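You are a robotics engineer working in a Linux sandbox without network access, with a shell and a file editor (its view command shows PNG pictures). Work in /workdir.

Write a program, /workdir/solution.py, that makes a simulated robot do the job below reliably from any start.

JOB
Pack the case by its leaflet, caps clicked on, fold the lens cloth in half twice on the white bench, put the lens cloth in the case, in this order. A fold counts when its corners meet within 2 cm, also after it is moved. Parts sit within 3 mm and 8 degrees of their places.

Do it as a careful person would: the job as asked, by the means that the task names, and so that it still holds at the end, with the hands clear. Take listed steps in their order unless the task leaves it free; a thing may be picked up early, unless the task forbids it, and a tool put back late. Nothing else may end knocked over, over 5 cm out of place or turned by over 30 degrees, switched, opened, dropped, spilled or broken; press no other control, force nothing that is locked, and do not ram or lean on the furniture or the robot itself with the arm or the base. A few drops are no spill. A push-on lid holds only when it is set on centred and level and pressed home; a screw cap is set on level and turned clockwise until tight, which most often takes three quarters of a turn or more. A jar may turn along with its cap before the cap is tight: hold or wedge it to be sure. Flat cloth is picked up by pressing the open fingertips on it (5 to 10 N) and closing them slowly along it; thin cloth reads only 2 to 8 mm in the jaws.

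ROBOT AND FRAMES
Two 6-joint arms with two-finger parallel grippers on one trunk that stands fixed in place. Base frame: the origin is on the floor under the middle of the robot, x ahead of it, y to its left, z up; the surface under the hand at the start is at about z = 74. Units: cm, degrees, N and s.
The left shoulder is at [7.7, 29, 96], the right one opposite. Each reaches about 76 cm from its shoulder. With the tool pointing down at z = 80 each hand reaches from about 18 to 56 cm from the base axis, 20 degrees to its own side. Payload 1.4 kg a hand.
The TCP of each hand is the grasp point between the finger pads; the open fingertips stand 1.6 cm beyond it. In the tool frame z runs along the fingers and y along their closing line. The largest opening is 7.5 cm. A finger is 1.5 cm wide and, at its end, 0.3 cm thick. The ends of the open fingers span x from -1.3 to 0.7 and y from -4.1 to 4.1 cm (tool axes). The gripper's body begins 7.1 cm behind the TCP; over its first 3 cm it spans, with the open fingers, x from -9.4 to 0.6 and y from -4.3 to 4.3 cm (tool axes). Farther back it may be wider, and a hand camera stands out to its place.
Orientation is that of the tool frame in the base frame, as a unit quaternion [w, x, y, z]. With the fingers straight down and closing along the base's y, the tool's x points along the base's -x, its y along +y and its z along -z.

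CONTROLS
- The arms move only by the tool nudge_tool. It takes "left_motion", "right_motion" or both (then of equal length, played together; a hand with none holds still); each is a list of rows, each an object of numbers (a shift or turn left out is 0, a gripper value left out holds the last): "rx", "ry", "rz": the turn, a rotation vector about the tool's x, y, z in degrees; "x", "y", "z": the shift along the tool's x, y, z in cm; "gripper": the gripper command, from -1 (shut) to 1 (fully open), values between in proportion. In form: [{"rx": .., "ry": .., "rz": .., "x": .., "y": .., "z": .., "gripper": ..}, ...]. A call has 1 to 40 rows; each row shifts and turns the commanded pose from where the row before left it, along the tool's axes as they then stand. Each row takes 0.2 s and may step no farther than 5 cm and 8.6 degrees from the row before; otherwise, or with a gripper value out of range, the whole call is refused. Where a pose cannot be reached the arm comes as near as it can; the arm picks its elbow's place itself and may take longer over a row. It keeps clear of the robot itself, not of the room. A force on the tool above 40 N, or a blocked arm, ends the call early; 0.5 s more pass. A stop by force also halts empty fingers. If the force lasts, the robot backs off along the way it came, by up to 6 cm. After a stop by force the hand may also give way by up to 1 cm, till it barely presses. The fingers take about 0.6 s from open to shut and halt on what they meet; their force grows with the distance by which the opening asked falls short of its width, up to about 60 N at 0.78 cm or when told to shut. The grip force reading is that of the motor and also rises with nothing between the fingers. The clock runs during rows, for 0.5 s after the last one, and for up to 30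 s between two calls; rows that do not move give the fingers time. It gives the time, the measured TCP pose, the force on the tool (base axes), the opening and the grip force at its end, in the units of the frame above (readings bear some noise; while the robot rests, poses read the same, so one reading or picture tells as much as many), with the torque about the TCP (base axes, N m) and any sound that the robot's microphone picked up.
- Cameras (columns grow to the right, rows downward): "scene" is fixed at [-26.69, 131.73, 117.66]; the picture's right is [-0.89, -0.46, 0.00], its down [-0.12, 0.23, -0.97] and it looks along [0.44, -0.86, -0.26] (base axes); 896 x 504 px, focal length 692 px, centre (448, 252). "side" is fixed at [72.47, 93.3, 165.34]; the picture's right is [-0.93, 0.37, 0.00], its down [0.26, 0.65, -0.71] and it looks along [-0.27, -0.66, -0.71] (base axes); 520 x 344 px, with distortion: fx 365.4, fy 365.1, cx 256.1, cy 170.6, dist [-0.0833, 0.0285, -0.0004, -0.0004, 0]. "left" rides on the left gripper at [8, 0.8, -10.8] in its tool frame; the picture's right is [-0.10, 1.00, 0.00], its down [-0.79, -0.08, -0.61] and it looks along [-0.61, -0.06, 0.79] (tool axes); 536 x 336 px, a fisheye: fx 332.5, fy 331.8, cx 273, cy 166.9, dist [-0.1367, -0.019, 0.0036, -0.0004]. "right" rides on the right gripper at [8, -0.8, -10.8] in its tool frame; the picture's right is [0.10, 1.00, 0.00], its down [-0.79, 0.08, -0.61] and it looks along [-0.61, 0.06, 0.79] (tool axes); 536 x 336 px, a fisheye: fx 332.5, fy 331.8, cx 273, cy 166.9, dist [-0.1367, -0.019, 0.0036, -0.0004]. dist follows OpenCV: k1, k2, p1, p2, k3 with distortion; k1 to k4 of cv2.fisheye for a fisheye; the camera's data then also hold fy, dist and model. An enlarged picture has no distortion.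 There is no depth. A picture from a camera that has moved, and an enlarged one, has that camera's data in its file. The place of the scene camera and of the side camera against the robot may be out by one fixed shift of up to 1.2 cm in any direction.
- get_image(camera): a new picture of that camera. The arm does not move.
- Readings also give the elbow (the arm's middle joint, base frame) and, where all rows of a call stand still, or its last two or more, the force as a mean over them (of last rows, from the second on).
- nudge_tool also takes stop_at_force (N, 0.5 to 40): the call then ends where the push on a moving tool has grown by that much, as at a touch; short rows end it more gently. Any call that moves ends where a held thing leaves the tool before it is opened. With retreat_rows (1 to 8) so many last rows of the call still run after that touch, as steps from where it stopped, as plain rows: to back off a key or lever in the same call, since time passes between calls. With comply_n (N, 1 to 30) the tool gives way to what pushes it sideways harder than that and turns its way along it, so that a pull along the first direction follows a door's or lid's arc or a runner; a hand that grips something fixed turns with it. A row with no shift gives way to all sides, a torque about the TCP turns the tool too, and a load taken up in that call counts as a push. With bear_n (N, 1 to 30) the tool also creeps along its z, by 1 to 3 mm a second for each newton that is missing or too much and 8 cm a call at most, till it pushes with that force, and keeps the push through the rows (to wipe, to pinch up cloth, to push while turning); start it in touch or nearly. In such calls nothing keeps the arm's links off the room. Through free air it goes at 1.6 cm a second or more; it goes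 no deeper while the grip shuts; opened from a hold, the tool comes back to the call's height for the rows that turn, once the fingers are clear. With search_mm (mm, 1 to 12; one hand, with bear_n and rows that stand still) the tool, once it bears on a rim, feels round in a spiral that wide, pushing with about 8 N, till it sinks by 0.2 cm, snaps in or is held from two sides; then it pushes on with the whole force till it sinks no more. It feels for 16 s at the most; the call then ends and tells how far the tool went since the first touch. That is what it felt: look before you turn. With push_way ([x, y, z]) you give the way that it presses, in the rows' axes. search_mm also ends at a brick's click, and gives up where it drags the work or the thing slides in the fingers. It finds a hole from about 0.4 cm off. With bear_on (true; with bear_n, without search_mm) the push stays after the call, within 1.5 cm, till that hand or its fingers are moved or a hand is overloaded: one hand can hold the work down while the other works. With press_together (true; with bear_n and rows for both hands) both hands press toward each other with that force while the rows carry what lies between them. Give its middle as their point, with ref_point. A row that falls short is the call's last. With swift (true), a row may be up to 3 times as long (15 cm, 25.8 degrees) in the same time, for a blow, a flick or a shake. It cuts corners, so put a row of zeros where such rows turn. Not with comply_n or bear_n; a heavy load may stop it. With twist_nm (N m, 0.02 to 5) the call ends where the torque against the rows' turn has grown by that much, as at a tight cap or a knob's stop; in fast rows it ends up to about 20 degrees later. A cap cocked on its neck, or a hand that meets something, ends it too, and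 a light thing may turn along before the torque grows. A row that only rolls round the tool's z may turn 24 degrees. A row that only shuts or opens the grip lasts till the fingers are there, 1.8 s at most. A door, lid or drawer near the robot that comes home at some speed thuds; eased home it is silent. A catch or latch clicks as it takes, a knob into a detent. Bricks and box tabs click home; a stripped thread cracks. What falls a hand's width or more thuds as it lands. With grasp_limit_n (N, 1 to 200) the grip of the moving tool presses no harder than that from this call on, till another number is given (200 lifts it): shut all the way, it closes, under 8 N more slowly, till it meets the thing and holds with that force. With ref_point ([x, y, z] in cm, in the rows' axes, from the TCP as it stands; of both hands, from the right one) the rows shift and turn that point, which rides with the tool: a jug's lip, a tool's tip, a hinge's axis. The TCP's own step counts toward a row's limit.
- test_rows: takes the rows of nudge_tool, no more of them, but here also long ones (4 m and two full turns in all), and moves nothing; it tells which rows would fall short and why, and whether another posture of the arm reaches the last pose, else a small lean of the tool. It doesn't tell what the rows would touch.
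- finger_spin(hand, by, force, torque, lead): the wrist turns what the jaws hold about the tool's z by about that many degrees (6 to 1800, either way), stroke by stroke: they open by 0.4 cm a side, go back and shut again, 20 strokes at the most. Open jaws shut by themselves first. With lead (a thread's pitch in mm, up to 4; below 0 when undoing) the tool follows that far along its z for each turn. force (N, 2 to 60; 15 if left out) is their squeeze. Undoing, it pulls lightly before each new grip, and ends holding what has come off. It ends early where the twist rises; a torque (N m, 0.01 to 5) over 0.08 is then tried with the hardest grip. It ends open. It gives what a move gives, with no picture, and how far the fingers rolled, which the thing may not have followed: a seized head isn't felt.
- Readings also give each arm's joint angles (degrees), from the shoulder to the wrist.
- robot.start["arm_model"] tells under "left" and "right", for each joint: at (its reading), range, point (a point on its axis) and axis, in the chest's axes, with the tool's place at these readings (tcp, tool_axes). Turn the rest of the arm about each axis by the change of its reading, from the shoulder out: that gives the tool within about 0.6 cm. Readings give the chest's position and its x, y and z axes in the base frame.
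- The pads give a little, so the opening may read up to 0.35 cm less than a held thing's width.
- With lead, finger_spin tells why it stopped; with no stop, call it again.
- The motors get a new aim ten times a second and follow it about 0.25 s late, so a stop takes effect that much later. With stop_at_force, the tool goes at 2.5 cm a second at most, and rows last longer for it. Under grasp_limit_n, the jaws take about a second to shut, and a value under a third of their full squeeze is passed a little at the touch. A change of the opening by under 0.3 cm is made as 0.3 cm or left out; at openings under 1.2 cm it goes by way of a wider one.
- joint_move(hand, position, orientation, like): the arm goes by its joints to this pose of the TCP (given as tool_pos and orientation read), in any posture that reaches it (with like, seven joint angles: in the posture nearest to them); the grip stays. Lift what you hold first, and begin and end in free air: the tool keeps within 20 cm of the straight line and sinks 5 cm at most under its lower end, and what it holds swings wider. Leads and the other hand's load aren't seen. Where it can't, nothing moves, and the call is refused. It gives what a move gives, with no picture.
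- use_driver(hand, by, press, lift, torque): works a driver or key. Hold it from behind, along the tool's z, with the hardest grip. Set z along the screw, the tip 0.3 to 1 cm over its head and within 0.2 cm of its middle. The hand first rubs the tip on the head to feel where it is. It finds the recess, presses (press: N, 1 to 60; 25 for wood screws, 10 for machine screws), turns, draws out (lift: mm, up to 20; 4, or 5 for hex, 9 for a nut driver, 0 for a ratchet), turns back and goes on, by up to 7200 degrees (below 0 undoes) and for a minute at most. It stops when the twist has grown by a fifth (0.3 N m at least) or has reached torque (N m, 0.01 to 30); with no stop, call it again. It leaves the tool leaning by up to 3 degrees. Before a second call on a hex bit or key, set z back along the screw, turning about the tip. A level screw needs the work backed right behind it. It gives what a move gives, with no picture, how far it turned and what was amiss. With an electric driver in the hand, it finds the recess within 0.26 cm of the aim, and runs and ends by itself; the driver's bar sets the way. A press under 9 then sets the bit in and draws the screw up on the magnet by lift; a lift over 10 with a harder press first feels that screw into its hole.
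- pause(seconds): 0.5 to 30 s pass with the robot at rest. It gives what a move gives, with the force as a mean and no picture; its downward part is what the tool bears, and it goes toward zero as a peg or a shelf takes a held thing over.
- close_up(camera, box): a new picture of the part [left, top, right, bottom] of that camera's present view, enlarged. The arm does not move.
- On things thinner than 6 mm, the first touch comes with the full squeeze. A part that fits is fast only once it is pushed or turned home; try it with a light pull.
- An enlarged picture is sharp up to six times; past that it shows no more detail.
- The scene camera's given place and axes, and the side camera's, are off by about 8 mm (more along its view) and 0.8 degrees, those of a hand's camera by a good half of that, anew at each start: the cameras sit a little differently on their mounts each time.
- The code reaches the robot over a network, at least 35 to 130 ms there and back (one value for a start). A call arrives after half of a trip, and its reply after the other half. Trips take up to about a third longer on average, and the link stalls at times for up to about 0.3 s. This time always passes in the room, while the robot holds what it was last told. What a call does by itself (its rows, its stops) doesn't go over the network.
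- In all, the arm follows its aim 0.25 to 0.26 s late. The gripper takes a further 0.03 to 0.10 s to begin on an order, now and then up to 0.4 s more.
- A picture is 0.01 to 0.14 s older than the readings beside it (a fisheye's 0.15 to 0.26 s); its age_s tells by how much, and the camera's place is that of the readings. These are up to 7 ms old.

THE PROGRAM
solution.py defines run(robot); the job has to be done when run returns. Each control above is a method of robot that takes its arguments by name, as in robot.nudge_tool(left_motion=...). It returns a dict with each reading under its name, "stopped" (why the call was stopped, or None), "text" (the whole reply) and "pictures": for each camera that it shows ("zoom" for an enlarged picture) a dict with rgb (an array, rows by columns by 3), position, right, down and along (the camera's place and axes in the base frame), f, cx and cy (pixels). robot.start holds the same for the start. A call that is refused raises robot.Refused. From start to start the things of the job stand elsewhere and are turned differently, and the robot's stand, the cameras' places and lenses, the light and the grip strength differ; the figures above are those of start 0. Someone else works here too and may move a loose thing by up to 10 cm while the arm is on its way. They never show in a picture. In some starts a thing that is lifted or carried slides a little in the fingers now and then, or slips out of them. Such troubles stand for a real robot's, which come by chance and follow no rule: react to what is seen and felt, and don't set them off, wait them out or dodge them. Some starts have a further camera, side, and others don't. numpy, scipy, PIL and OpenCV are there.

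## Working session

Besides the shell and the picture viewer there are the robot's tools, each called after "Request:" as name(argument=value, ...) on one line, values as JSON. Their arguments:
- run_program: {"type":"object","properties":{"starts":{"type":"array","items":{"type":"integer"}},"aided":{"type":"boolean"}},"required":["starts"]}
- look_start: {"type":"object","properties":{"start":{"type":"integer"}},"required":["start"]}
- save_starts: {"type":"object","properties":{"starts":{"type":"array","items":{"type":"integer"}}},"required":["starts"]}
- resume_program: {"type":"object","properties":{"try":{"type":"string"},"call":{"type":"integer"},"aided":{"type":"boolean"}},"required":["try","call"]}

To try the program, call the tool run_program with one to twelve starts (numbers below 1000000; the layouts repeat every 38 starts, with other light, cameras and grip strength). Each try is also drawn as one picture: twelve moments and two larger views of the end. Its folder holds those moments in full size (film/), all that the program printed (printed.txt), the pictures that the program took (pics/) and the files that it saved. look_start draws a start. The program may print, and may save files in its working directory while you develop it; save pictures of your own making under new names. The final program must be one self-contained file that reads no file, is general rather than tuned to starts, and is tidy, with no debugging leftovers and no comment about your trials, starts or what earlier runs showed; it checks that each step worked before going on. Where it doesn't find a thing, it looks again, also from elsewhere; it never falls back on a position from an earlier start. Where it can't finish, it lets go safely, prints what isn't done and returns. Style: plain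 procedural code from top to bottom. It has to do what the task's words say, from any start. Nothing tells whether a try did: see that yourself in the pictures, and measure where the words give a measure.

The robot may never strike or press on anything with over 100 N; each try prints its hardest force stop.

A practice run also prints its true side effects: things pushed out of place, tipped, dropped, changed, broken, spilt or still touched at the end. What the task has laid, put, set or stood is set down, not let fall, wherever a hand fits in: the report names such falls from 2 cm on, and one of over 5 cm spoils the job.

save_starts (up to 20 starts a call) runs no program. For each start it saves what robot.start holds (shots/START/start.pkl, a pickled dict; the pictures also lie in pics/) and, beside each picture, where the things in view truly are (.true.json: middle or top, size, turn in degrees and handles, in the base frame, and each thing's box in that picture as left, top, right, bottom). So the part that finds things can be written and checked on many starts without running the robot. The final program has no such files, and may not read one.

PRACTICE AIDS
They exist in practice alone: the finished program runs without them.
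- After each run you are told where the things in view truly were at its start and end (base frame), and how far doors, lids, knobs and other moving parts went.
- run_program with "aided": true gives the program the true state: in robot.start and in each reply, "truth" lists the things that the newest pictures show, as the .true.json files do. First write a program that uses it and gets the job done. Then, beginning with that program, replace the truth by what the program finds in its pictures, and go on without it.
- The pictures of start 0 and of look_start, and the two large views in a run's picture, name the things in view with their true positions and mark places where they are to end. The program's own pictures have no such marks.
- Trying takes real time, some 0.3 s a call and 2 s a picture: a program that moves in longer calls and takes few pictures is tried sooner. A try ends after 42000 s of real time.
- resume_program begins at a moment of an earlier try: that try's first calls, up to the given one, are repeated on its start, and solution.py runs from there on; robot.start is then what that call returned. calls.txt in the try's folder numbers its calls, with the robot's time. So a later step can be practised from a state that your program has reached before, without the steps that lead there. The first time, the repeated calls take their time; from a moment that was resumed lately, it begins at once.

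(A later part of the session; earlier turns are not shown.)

Request:
run_program(starts=[4310,4312,4315,4316,4319,4320,4321,4322,4324,4325,4326,4327], aided=true)

```text
start 4310: the program ran to its end; ended at 951 s after 670 calls; force stops 0; side effects: none; picture: runs/119_start4310/film.png
truly, at the start (base frame, cm): polish tin middle [29.6, -48.2, 75.6], turned -25.0 degrees; eye loupe middle [34.9, -38.5, 75.8], turned -33.0 degrees; lens brush middle [37.1, -10.3, 77.8], turned -92.0 degrees; dust blower middle [47.9, -50.8, 78.6], turned 155.0 degrees; swab tube middle [39.2, -18.5, 77.5], turned -17.0 degrees; lens cleaner middle [38.2, -27.8, 78.1], turned 75.0 degrees; cleaner cap middle [28.9, -7.1, 75.3], turned 17.0 degrees; swab cap middle [32.0, -21.4, 74.7], turned -118.0 degrees; polish cap middle [30.3, -27.8, 74.6], turned 95.0 degrees; lens cloth middle [44.5, 19.3, 74.0], its own corners [[28.4, 32.2, 74.1], [31.5, 4.2, 74.1], [59.7, 6.9, 74.1], [56.6, 34.8, 74.1]], 100% lying open; white bench top [59.0, -6.5, 74.0], turned -90.0 degrees; case top [53.0, -30.9, 74.5], turned -90.0 degrees; blue case middle [53.0, -24.5, 75.2], turned -90.0 degrees
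truly, at the end (base frame, cm): polish tin middle [46.8, -11.9, 76.1], turned 85.0 degrees; eye loupe middle [46.8, -18.0, 76.3], turned 25.0 degrees; lens brush middle [53.1, -11.9, 78.3], turned -100.0 degrees; dust blower middle [53.0, -18.2, 79.1], turned -166.0 degrees; swab tube middle [59.3, -11.9, 77.9], turned -27.0 degrees; lens cleaner middle [59.3, -18.1, 78.6], turned 88.0 degrees; cleaner cap middle [59.3, -18.1, 82.0], turned -34.0 degrees; swab cap middle [59.3, -11.9, 81.2], turned -148.0 degrees; polish cap middle [46.8, -11.9, 77.5], turned 64.0 degrees; lens cloth middle [52.8, -31.2, 75.1], its own corners [[46.0, -38.1, 74.6], [46.5, -38.7, 75.8], [47.5, -39.0, 75.2], [45.6, -35.8, 74.6]], 25% lying open; white bench top [59.0, -6.5, 74.0], turned -90.0 degrees; case top [53.0, -30.9, 74.5], turned -90.0 degrees; lamp hood middle [47.5, 73.0, 76.8], turned -90.0 degrees; spot lens middle [37.5, 76.5, 74.5], turned -90.0 degrees
PACK OK
fold 1 gap 1.9 0.3 shear 0.3 0.3 rel2 4.3/4.3 left 4.1/4.1 left 4.2/4.1 end2 3.8/3.7

start 4312: the program ran to its end; ended at 1011 s after 716 calls; force stops 0; side effects: none; picture: runs/119_start4312/film.png
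truly, at the start (base frame, cm): polish tin middle [61.3, -48.3, 75.6], turned 81.0 degrees; eye loupe middle [51.2, -50.2, 75.8], turned -34.0 degrees; lens brush middle [43.2, -26.5, 77.8], turned -151.0 degrees; dust blower middle [53.2, -42.0, 78.6], turned 102.0 degrees; swab tube middle [41.1, -11.2, 77.5], turned -82.0 degrees; lens cleaner middle [38.7, -1.2, 78.1], turned 98.0 degrees; cleaner cap middle [33.5, 9.9, 75.3], turned -111.0 degrees; swab cap middle [34.7, -15.6, 74.7], turned 168.0 degrees; polish cap middle [36.3, -23.4, 74.6], turned 179.0 degrees; lens cloth middle [55.4, 23.5, 74.0], its own corners [[39.4, 36.5, 74.1], [42.3, 8.5, 74.1], [70.6, 11.0, 74.1], [67.6, 38.9, 74.1]], 100% lying open; white bench top [64.0, -1.5, 74.0], turned -90.0 degrees; case top [58.0, -25.9, 74.5], turned -90.0 degrees
truly, at the end (base frame, cm): polish tin middle [51.9, -6.9, 76.1], turned 141.0 degrees; eye loupe middle [51.8, -13.0, 76.3], turned 26.0 degrees; lens brush middle [58.0, -6.9, 78.3], turned -142.0 degrees; dust blower middle [58.1, -13.1, 79.1], turned 132.0 degrees; swab tube middle [64.2, -6.9, 77.9], turned -103.0 degrees; lens cleaner middle [64.3, -13.1, 78.6], turned 78.0 degrees; cleaner cap middle [64.3, -13.1, 82.0], turned -150.0 degrees; swab cap middle [64.2, -6.9, 81.2], turned 107.0 degrees; polish cap middle [51.9, -6.9, 77.5], turned -152.0 degrees; lens cloth middle [56.7, -25.2, 75.1], its own corners [[50.0, -31.4, 74.6], [48.9, -31.2, 75.3], [49.4, -31.5, 75.7], [50.9, -31.5, 74.6]], 26% lying open; white bench top [64.0, -1.5, 74.0], turned -90.0 degrees; case top [58.0, -25.9, 74.5], turned -90.0 degrees
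PACK OK
fold 1 gap -0.0 -0.4 shear -0.2 -0.3 rel2 1.3/0.8 left 1.7/1.5 left 2.0/1.6 end2 2.1/2.0

start 4315: the program ran to its end; ended at 992 s after 675 calls; force stops 0; side effects: none; picture: runs/119_start4315/film.png
truly, at the start (base frame, cm): polish tin middle [34.5, -43.2, 75.6], turned -128.0 degrees; eye loupe middle [25.2, -39.8, 75.8], turned 23.0 degrees; lens brush middle [29.3, -30.3, 77.8], turned -100.0 degrees; dust blower middle [27.9, -23.2, 78.6], turned -75.0 degrees; swab tube middle [34.2, -16.1, 77.5], turned -166.0 degrees; lens cleaner middle [31.3, 0.4, 78.1], turned -88.0 degrees; cleaner cap middle [25.1, 8.3, 75.3], turned 76.0 degrees; swab cap middle [31.9, -5.6, 74.7], turned -65.0 degrees; polish cap middle [22.1, -6.5, 74.6], turned -29.0 degrees; lens cloth middle [46.4, 22.3, 74.0], its own corners [[29.3, 33.8, 74.1], [34.7, 6.2, 74.1], [62.6, 11.2, 74.1], [57.2, 38.8, 74.1]], 100% lying open; white bench top [54.0, -1.5, 74.0], turned -90.0 degrees; case top [48.0, -25.9, 74.5], turned -90.0 degrees; blue case middle [48.0, -19.5, 75.2], turned -90.0 degrees; leaflet middle [75.1, -17.7, 87.3], turned -84.0 degrees
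truly, at the end (base frame, cm): polish tin middle [41.9, -6.9, 76.1], turned -47.0 degrees; eye loupe middle [41.8, -13.0, 76.3], turned 144.0 degrees; lens brush middle [48.0, -6.9, 78.3], turned -29.0 degrees; dust blower middle [48.0, -13.1, 79.1], turned -116.0 degrees; swab tube middle [54.2, -7.0, 77.9], turned 175.0 degrees; lens cleaner middle [54.2, -13.2, 78.6], turned -118.0 degrees; cleaner cap middle [54.2, -13.2, 82.0], turned 15.0 degrees; swab cap middle [54.2, -7.0, 81.2], turned -95.0 degrees; polish cap middle [41.9, -6.9, 77.5], turned 62.0 degrees; lens cloth middle [48.2, -25.8, 75.0], its own corners [[40.8, -31.5, 74.7], [41.0, -32.3, 75.8], [41.9, -31.7, 76.2], [41.3, -31.2, 74.6]], 26% lying open; white bench top [54.0, -1.5, 74.0], turned -90.0 degrees; case top [48.0, -25.9, 74.5], turned -90.0 degrees; lamp hood middle [42.5, 78.0, 76.8], turned -90.0 degrees; spot lens middle [32.5, 81.5, 74.5], turned -90.0 degrees
PACK OK
fold 1 gap 0.8 0.0 shear -0.2 -0.2 rel2 2.5/2.3 left 2.5/2.1 left 2.1/1.5 end2 1.9/1.1

start 4316: the program ran to its end; ended at 1004 s after 715 calls; force stops 0; side effects: none; picture: runs/119_start4316/film.png
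truly, at the start (base frame, cm): polish tin middle [49.0, -54.1, 75.6], turned -162.0 degrees; eye loupe middle [41.4, -50.0, 75.8], turned 3.0 degrees; lens brush middle [36.5, -15.7, 77.8], turned -137.0 degrees; dust blower middle [50.1, -47.1, 78.6], turned 0.0 degrees; swab tube middle [35.7, -32.0, 77.5], turned -96.0 degrees; lens cleaner middle [36.0, -7.7, 78.1], turned 35.0 degrees; cleaner cap middle [29.1, -2.5, 75.3], turned 54.0 degrees; swab cap middle [29.4, -8.0, 74.7], turned -114.0 degrees; polish cap middle [28.9, -26.9, 74.6], turned -93.0 degrees; lens cloth middle [45.4, 16.6, 74.0], its own corners [[27.5, 26.9, 74.1], [34.8, -0.2, 74.1], [62.3, 6.6, 74.1], [55.1, 33.8, 74.1]], 100% lying open; white bench top [59.0, -6.5, 74.0], turned -90.0 degrees; case top [53.0, -30.9, 74.5], turned -90.0 degrees; blue case middle [53.0, -24.5, 75.2], turned -90.0 degrees
truly, at the end (base frame, cm): polish tin middle [46.8, -11.8, 76.1], turned -44.0 degrees; eye loupe middle [46.9, -18.0, 76.3], turned 73.0 degrees; lens brush middle [53.1, -11.9, 78.3], turned -148.0 degrees; dust blower middle [53.0, -18.0, 79.1], turned 39.0 degrees; swab tube middle [59.2, -12.0, 77.9], turned -90.0 degrees; lens cleaner middle [59.2, -18.1, 78.6], turned 4.0 degrees; cleaner cap middle [59.2, -18.1, 82.0], turned 3.0 degrees; swab cap middle [59.2, -12.0, 81.2], turned -165.0 degrees; polish cap middle [46.8, -11.8, 77.5], turned -134.0 degrees; lens cloth middle [53.2, -30.4, 75.1], its own corners [[48.2, -37.3, 74.6], [46.0, -37.0, 75.4], [47.4, -38.7, 75.3], [47.7, -36.0, 74.6]], 27% lying open; white bench top [59.0, -6.5, 74.0], turned -90.0 degrees; case top [53.0, -30.9, 74.5], turned -90.0 degrees; lamp hood middle [47.5, 73.0, 76.8], turned -90.0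 degrees
PACK OK
fold 1 gap -0.1 -1.2 shear 0.3 0.3 rel2 4.4/4.2 left 4.7/4.6 left 3.4/3.4 end2 2.8/2.7

start 4319: the program ran to its end; ended at 743 s after 544 calls; force stops 0; side effects: none; picture: runs/119_start4319/film.png
truly, at the start (base frame, cm): polish tin middle [48.0, -30.8, 75.6], turned 22.0 degrees; eye loupe middle [39.2, -31.5, 75.8], turned -87.0 degrees; lens brush middle [48.4, -6.1, 77.8], turned 24.0 degrees; dust blower middle [45.5, -22.9, 78.6], turned -13.0 degrees; swab tube middle [39.3, 3.7, 77.5], turned -109.0 degrees; lens cleaner middle [55.1, 5.4, 78.1], turned -93.0 degrees; cleaner cap middle [47.1, 1.5, 75.3], turned -70.0 degrees; swab cap middle [42.7, -4.8, 74.7], turned 127.0 degrees; polish cap middle [43.7, -14.3, 74.6], turned -85.0 degrees; lens cloth middle [56.1, 26.9, 74.0], its own corners [[38.1, 37.0, 74.1], [45.8, 9.9, 74.1], [73.2, 17.2, 74.1], [65.5, 44.2, 74.1]], 100% lying open; white bench top [69.0, 3.5, 74.0], turned -90.0 degrees; case top [63.0, -20.9, 74.5], turned -90.0 degrees
truly, at the end (base frame, cm): polish tin middle [56.9, -1.9, 76.1], turned 64.0 degrees; eye loupe middle [56.8, -8.0, 76.3], turned -47.0 degrees; lens brush middle [63.1, -1.9, 78.3], turned 13.0 degrees; dust blower middle [63.0, -8.1, 79.1], turned 1.0 degrees; swab tube middle [69.3, -1.9, 77.9], turned -78.0 degrees; lens cleaner middle [69.3, -8.1, 78.6], turned -96.0 degrees; cleaner cap middle [47.1, 1.5, 75.3], turned -70.0 degrees; swab cap middle [42.7, -4.8, 74.7], turned 127.0 degrees; polish cap middle [56.9, -1.9, 77.5], turned -75.0 degrees; lens cloth middle [56.1, 26.9, 74.0], its own corners [[38.1, 37.0, 74.1], [45.8, 9.9, 74.1], [73.2, 17.2, 74.1], [65.5, 44.2, 74.1]], 100% lying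 open; white bench top [69.0, 3.5, 74.0], turned -90.0 degrees; case top [63.0, -20.9, 74.5], turned -90.0 degrees; blue case middle [63.0, -14.5, 75.2], turned -90.0 degrees
Not done: packing the case, folding the cloth, putting the cloth in the case, as the swab cap does not get into its place.
PACK [('swab cap', [-26.5, -2.9], -6.5, 0), ('cleaner cap', [-22.1, 9.6], -6.7, 0)]

start 4320: the program ran to its end; ended at 931 s after 626 calls; force stops 0; side effects: none; picture: runs/119_start4320/film.png
truly, at the start (base frame, cm): polish tin middle [24.5, -43.8, 75.6], turned -166.0 degrees; eye loupe middle [31.7, -46.7, 75.8], turned -68.0 degrees; lens brush middle [36.9, -8.7, 77.8], turned 71.0 degrees; dust blower middle [27.4, -25.4, 78.6], turned -96.0 degrees; swab tube middle [21.1, -27.7, 77.5], turned 174.0 degrees; lens cleaner middle [30.7, -11.7, 78.1], turned -71.0 degrees; cleaner cap middle [26.6, -4.8, 75.3], turned -125.0 degrees; swab cap middle [34.0, -21.5, 74.7], turned 68.0 degrees; polish cap middle [30.3, -33.4, 74.6], turned 87.0 degrees; lens cloth middle [45.2, 15.0, 74.0], its own corners [[28.1, 26.5, 74.1], [33.5, -1.1, 74.1], [61.4, 3.9, 74.1], [56.0, 31.5, 74.1]], 100% lying open; white bench top [54.0, -11.5, 74.0], turned -90.0 degrees; case top [48.0, -35.9, 74.5], turned -90.0 degrees; blue case middle [48.0, -29.5, 75.2], turned -90.0 degrees
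truly, at the end (base frame, cm): polish tin middle [41.9, -16.9, 76.1], turned -27.0 degrees; eye loupe middle [41.8, -23.1, 76.3], turned -29.0 degrees; lens brush middle [48.1, -16.9, 78.3], turned 59.0 degrees; dust blower middle [48.0, -23.1, 79.1], turned -91.0 degrees; swab tube middle [54.3, -16.9, 77.9], turned -36.0 degrees; lens cleaner middle [54.3, -23.1, 78.6], turned -101.0 degrees; cleaner cap middle [54.3, -23.1, 82.0], turned 174.0 degrees; swab cap middle [54.3, -16.9, 81.2], turned 67.0 degrees; polish cap middle [41.9, -16.9, 77.5], turned 146.0 degrees; lens cloth middle [47.6, -35.6, 75.1], its own corners [[39.7, -41.7, 74.7], [39.7, -40.6, 75.6], [40.3, -40.9, 75.8], [40.6, -41.4, 74.6]], 24% lying open; white bench top [54.0, -11.5, 74.0], turned -90.0 degrees; case top [48.0, -35.9, 74.5], turned -90.0 degrees; lamp hood middle [42.5, 68.0, 76.8], turned -90.0 degrees; spot lens middle [32.5, 71.5, 74.5], turned -90.0 degrees; lamp hood middle [52.5, 68.0, 76.8], turned -90.0 degrees; blue case middle [48.0, -29.5, 75.2], turned -90.0 degrees
PACK OK
fold 1 gap 0.4 -0.1 shear -0.5 -0.4 rel2 1.5/1.1 left 1.4/1.0 left 1.8/1.3 end2 1.6/1.2 PACK OK

start 4321: the program ran to its end; ended at 1066 s after 706 calls; force stops 0; side effects: none; picture: runs/119_start4321/film.png
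truly, at the start (base frame, cm): polish tin middle [35.5, -23.5, 75.6], turned 163.0 degrees; eye loupe middle [55.1, -37.2, 75.8], turned -177.0 degrees; lens brush middle [46.2, 9.9, 77.8], turned -76.0 degrees; dust blower middle [31.0, -34.0, 78.6], turned 12.0 degrees; swab tube middle [35.6, -6.2, 77.5], turned 122.0 degrees; lens cleaner middle [37.5, 5.0, 78.1], turned 175.0 degrees; cleaner cap middle [26.5, -1.4, 75.3], turned -1.0 degrees; swab cap middle [31.1, 7.6, 74.7], turned 112.0 degrees; polish cap middle [36.4, -14.1, 74.6], turned -130.0 degrees; lens cloth middle [48.3, 34.6, 74.0], its own corners [[33.5, 49.0, 74.1], [33.9, 20.9, 74.1], [62.2, 20.7, 74.1], [61.9, 48.8, 74.1]], 100% lying open; white bench top [59.0, 8.5, 74.0], turned -90.0 degrees; case top [53.0, -15.9, 74.5], turned -90.0 degrees; blue case middle [53.0, -9.5, 75.2], turned -90.0 degrees
truly, at the end (base frame, cm): polish tin middle [46.8, 3.2, 76.1], turned -158.0 degrees; eye loupe middle [46.8, -3.1, 76.3], turned -127.0 degrees; lens brush middle [53.1, 3.1, 78.3], turned -76.0 degrees; dust blower middle [53.1, -3.2, 79.1], turned 101.0 degrees; swab tube middle [59.2, 3.1, 77.9], turned 152.0 degrees; lens cleaner middle [59.3, -3.1, 78.6], turned 143.0 degrees; cleaner cap middle [59.3, -3.1, 82.0], turned -51.0 degrees; swab cap middle [59.2, 3.1, 81.2], turned 152.0 degrees; polish cap middle [46.8, 3.2, 77.5], turned -110.0 degrees; lens cloth middle [52.7, -16.2, 75.2], its own corners [[45.4, -22.7, 74.7], [45.6, -21.7, 75.1], [45.3, -21.8, 75.8], [45.6, -22.6, 74.6]], 25% lying open; white bench top [59.0, 8.5, 74.0], turned -90.0 degrees; case top [53.0, -15.9, 74.5], turned -90.0 degrees
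PACK OK
fold 1 gap 0.2 -0.6 shear -0.2 -0.2 rel2 1.2/0.9 left 1.4/1.0 left 1.4/1.1 end2 1.5/1.0

start 4322: the program ran to its end; ended at 934 s after 644 calls; force stops 0; side effects: none; picture: runs/119_start4322/film.png
truly, at the start (base frame, cm): polish tin middle [31.9, -49.0, 75.6], turned 156.0 degrees; eye loupe middle [27.2, -8.5, 75.8], turned -173.0 degrees; lens brush middle [28.0, -39.9, 77.8], turned 86.0 degrees; dust blower middle [27.3, -31.8, 78.6], turned -60.0 degrees; swab tube middle [22.6, -0.5, 77.5], turned 57.0 degrees; lens cleaner middle [34.0, -23.5, 78.1], turned -11.0 degrees; cleaner cap middle [20.8, -12.0, 75.3], turned 12.0 degrees; swab cap middle [34.5, -6.0, 74.7], turned -114.0 degrees; polish cap middle [25.0, -22.5, 74.6], turned -104.0 degrees; lens cloth middle [37.3, 14.9, 74.0], its own corners [[20.5, 26.9, 74.1], [25.1, -0.9, 74.1], [53.2, 3.3, 74.1], [48.6, 31.1, 74.1]], 100% lying open; white bench top [54.0, -6.5, 74.0], turned -90.0 degrees; case top [48.0, -30.9, 74.5], turned -90.0 degrees; blue case middle [48.0, -24.5, 75.2], turned -90.0 degrees
truly, at the end (base frame, cm): polish tin middle [41.8, -11.8, 76.1], turned -115.0 degrees; eye loupe middle [41.9, -18.0, 76.3], turned 157.0 degrees; lens brush middle [48.0, -12.0, 78.3], turned 176.0 degrees; dust blower middle [48.0, -18.2, 79.1], turned 20.0 degrees; swab tube middle [54.2, -12.0, 77.9], turned -24.0 degrees; lens cleaner middle [54.2, -18.1, 78.6], turned -12.0 degrees; cleaner cap middle [54.2, -18.1, 82.0], turned 92.0 degrees; swab cap middle [54.2, -12.0, 81.2], turned -144.0 degrees; polish cap middle [41.8, -11.8, 77.5], turned -175.0 degrees; lens cloth middle [46.5, -30.1, 75.0], its own corners [[38.7, -34.3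, 76.1], [38.7, -34.8, 77.4], [39.3, -35.6, 76.3], [38.8, -32.2, 75.4]], 26% lying open; white bench top [54.0, -6.5, 74.0], turned -90.0 degrees; case top [48.0, -30.9, 74.5], turned -90.0 degrees; lamp hood middle [42.5, 73.0, 76.8], turned -90.0 degrees; spot lens middle [32.5, 76.5, 74.5], turned -90.0 degrees; lamp hood middle [52.5, 73.0, 76.8], turned -90.0 degrees; blue case middle [48.0, -24.5, 75.2], turned -90.0 degrees
PACK OK
fold 1 gap 0.8 0.2 shear -0.2 -0.1 rel2 3.6/3.3 left 3.7/3.4 left 3.7/3.6 end2 3.6/3.4 PACK OK

start 4324: the program ran to its end; ended at 897 s after 648 calls; force stops 0; side effects: none; picture: runs/119_start4324/film.png
truly, at the start (base frame, cm): polish tin middle [40.2, -47.1, 75.6], turned -83.0 degrees; eye loupe middle [38.0, -30.1, 75.8], turned 155.0 degrees; lens brush middle [36.6, -22.4, 77.8], turned -58.0 degrees; dust blower middle [31.2, -43.0, 78.6], turned -77.0 degrees; swab tube middle [24.5, -21.0, 77.5], turned 141.0 degrees; lens cleaner middle [35.9, -13.5, 78.1], turned 143.0 degrees; cleaner cap middle [41.7, -3.4, 75.3], turned -29.0 degrees; swab cap middle [30.8, -3.3, 74.7], turned 1.0 degrees; polish cap middle [30.8, -22.9, 74.6], turned -96.0 degrees; lens cloth middle [46.5, 15.8, 74.0], its own corners [[27.8, 24.5, 74.1], [37.6, -1.7, 74.1], [64.3, 7.4, 74.1], [54.6, 33.8, 74.1]], 100% lying open; white bench top [59.0, -6.5, 74.0], turned -90.0 degrees; case top [53.0, -30.9, 74.5], turned -90.0 degrees; blue case middle [53.0, -24.5, 75.2], turned -90.0 degrees
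truly, at the end (base frame, cm): polish tin middle [46.9, -11.8, 76.1], turned -4.0 degrees; eye loupe middle [46.8, -18.0, 76.3], turned -165.0 degrees; lens brush middle [53.1, -11.9, 78.3], turned -49.0 degrees; dust blower middle [53.0, -18.0, 79.1], turned -28.0 degrees; swab tube middle [59.2, -11.9, 77.9], turned 50.0 degrees; lens cleaner middle [59.3, -18.1, 78.6], turned 122.0 degrees; cleaner cap middle [59.3, -18.1, 82.0], turned -60.0 degrees; swab cap middle [59.2, -11.9, 81.2], turned -29.0 degrees; polish cap middle [46.9, -11.8, 77.5], turned -127.0 degrees; lens cloth middle [53.2, -30.1, 75.1], its own corners [[46.4, -36.1, 74.6], [46.0, -36.5, 75.4], [46.2, -36.9, 75.7], [47.0, -35.5, 74.5]], 26% lying open; white bench top [59.0, -6.5, 74.0], turned -90.0 degrees; case top [53.0, -30.9, 74.5], turned -90.0 degrees; lamp hood middle [47.5, 73.0, 76.8], turned -90.0 degrees; spot lens middle [37.5, 76.5, 74.5], turned -90.0 degrees
PACK OK
fold 1 gap 0.5 -0.5 shear -0.2 -0.4 rel2 2.0/1.6 left 2.2/1.8 left 2.2/1.8 end2 2.0/1.6

start 4325: the program ran to its end; ended at 1063 s after 743 calls; force stops 0; side effects: none; picture: runs/119_start4325/film.png
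truly, at the start (base frame, cm): polish tin middle [51.3, -58.2, 75.6], turned 174.0 degrees; eye loupe middle [38.6, -42.1, 75.8], turned 130.0 degrees; lens brush middle [39.8, -29.0, 77.8], turned 91.0 degrees; dust blower middle [46.3, -45.0, 78.6], turned 27.0 degrees; swab tube middle [38.0, -14.0, 77.5], turned -73.0 degrees; lens cleaner middle [47.5, -13.6, 78.1], turned 67.0 degrees; cleaner cap middle [39.0, -5.4, 75.3], turned 16.0 degrees; swab cap middle [46.6, -23.0, 74.7], turned 4.0 degrees; polish cap middle [37.8, -34.8, 74.6], turned -165.0 degrees; lens cloth middle [61.0, 10.7, 74.0], its own corners [[45.4, 24.2, 74.1], [47.4, -3.8, 74.1], [75.7, -2.4, 74.1], [73.8, 25.7, 74.1]], 100% lying open; white bench top [69.0, -11.5, 74.0], turned -90.0 degrees; case top [63.0, -35.9, 74.5], turned -90.0 degrees; blue case middle [63.0, -29.5, 75.2], turned -90.0 degrees
truly, at the end (base frame, cm): polish tin middle [56.9, -16.9, 76.1], turned -108.0 degrees; eye loupe middle [56.9, -23.0, 76.3], turned -171.0 degrees; lens brush middle [63.0, -16.9, 78.3], turned 101.0 degrees; dust blower middle [63.0, -23.1, 79.1], turned 57.0 degrees; swab tube middle [69.3, -16.9, 77.9], turned -114.0 degrees; lens cleaner middle [69.3, -23.1, 78.6], turned 56.0 degrees; cleaner cap middle [69.3, -23.1, 82.0], turned -26.0 degrees; swab cap middle [69.3, -16.9, 81.2], turned 2.0 degrees; polish cap middle [56.9, -16.9, 77.5], turned -116.0 degrees; lens cloth middle [62.1, -35.1, 75.2], its own corners [[57.0, -41.3, 74.7], [54.0, -41.0, 75.4], [54.1, -41.3, 75.6], [57.1, -41.2, 74.6]], 27% lying open; white bench top [69.0, -11.5, 74.0], turned -90.0 degrees; case top [63.0, -35.9, 74.5], turned -90.0 degrees; spot lens middle [47.5, 71.5, 74.5], turned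 -90.0 degrees; lamp hood middle [57.5, 68.0, 76.8], turned -90.0 degrees
PACK OK
fold 1 gap 0.0 -0.3 shear 0.1 0.1 rel2 1.7/1.0 left 1.7/1.0 left 1.9/1.2 end2 3.2/3.1

start 4326: the program ran to its end; ended at 1752 s after 1397 calls; force stops 0; side effects: none; picture: runs/119_start4326/film.png
truly, at the start (base frame, cm): polish tin middle [41.6, -33.9, 75.6], turned -5.0 degrees; eye loupe middle [52.6, -34.5, 75.8], turned 4.0 degrees; lens brush middle [45.0, -6.5, 77.8], turned -9.0 degrees; dust blower middle [44.0, -24.6, 78.6], turned -57.0 degrees; swab tube middle [35.5, -24.6, 77.5], turned 35.0 degrees; lens cleaner middle [59.0, 5.3, 78.1], turned 174.0 degrees; cleaner cap middle [47.2, 4.3, 75.3], turned -125.0 degrees; swab cap middle [36.9, -13.1, 74.7], turned 117.0 degrees; polish cap middle [46.2, -16.9, 74.6], turned 167.0 degrees; lens cloth middle [58.4, 30.7, 74.0], its own corners [[44.4, 45.8, 74.1], [43.3, 17.7, 74.1], [71.6, 16.1, 74.1], [72.7, 44.2, 74.1]], 100% lying open; white bench top [69.0, 3.5, 74.0], turned -90.0 degrees; case top [63.0, -20.9, 74.5], turned -90.0 degrees; blue case middle [63.0, -14.5, 75.2], turned -90.0 degrees
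truly, at the end (base frame, cm): polish tin middle [56.9, -1.9, 76.1], turned 44.0 degrees; eye loupe middle [56.9, -8.1, 76.3], turned -6.0 degrees; lens brush middle [63.0, -1.9, 78.3], turned -29.0 degrees; dust blower middle [63.0, -8.1, 79.1], turned -48.0 degrees; swab tube middle [69.2, -2.0, 77.9], turned -5.0 degrees; lens cleaner middle [69.3, -8.2, 78.6], turned 156.0 degrees; cleaner cap middle [69.3, -8.2, 82.0], turned -147.0 degrees; swab cap middle [69.2, -2.0, 81.2], turned 87.0 degrees; polish cap middle [56.9, -1.9, 77.5], turned -173.0 degrees; lens cloth middle [62.3, -20.4, 75.0], its own corners [[55.8, -26.7, 74.6], [54.3, -26.3, 74.6], [54.2, -26.5, 75.0], [57.2, -26.6, 74.6]], 26% lying open; white bench top [69.0, 3.5, 74.0], turned -90.0 degrees; case top [63.0, -20.9, 74.5], turned -90.0 degrees
PACK OK
fold 1 gap -0.1 -0.2 shear -0.3 -0.2 rel2 1.6/1.4 left 1.9/1.8 left 2.0/1.8 end2 3.0/3.0

start 4327: the program ran to its end; ended at 1014 s after 703 calls; force stops 0; side effects: none; picture: runs/119_start4327/film.png
truly, at the start (base frame, cm): polish tin middle [53.5, -48.6, 75.6], turned -31.0 degrees; eye loupe middle [34.9, -36.9, 75.8], turned 24.0 degrees; lens brush middle [44.1, -18.2, 77.8], turned -146.0 degrees; dust blower middle [42.5, -24.7, 78.6], turned -19.0 degrees; swab tube middle [43.8, -45.5, 77.5], turned 70.0 degrees; lens cleaner middle [44.2, -5.4, 78.1], turned 149.0 degrees; cleaner cap middle [39.0, -12.3, 75.3], turned -94.0 degrees; swab cap middle [32.2, -6.5, 74.7], turned 108.0 degrees; polish cap middle [35.4, -26.6, 74.6], turned -93.0 degrees; lens cloth middle [48.3, 18.5, 74.0], its own corners [[30.3, 28.5, 74.1], [38.0, 1.5, 74.1], [65.4, 8.8, 74.1], [57.7, 35.8, 74.1]], 100%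 lying open; white bench top [64.0, -6.5, 74.0], turned -90.0 degrees; case top [58.0, -30.9, 74.5], turned -90.0 degrees; blue case middle [58.0, -24.5, 75.2], turned -90.0 degrees
truly, at the end (base frame, cm): polish tin middle [51.9, -11.9, 76.1], turned 39.0 degrees; eye loupe middle [51.8, -18.1, 76.3], turned 74.0 degrees; lens brush middle [58.1, -11.9, 78.3], turned -148.0 degrees; dust blower middle [58.0, -18.0, 79.1], turned -9.0 degrees; swab tube middle [64.3, -11.9, 77.9], turned 100.0 degrees; lens cleaner middle [64.3, -18.1, 78.6], turned 128.0 degrees; cleaner cap middle [64.3, -18.1, 82.0], turned -125.0 degrees; swab cap middle [64.3, -11.9, 81.2], turned 58.0 degrees; polish cap middle [51.9, -11.9, 77.5], turned -83.0 degrees; lens cloth middle [58.2, -30.3, 75.1], its own corners [[51.2, -36.4, 74.7], [50.4, -35.1, 75.4], [50.3, -35.1, 75.8], [51.6, -36.1, 74.6]], 26% lying open; white bench top [64.0, -6.5, 74.0], turned -90.0 degrees; case top [58.0, -30.9, 74.5], turned -90.0 degrees; spot lens middle [42.5, 76.5, 74.5], turned -90.0 degrees; lamp hood middle [52.5, 73.0, 76.8], turned -90.0 degrees
PACK OK
fold 1 gap -0.0 -0.2 shear -0.3 -0.3 rel2 1.6/1.3 left 1.6/1.2 left 1.6/1.2 end2 2.0/1.6
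```

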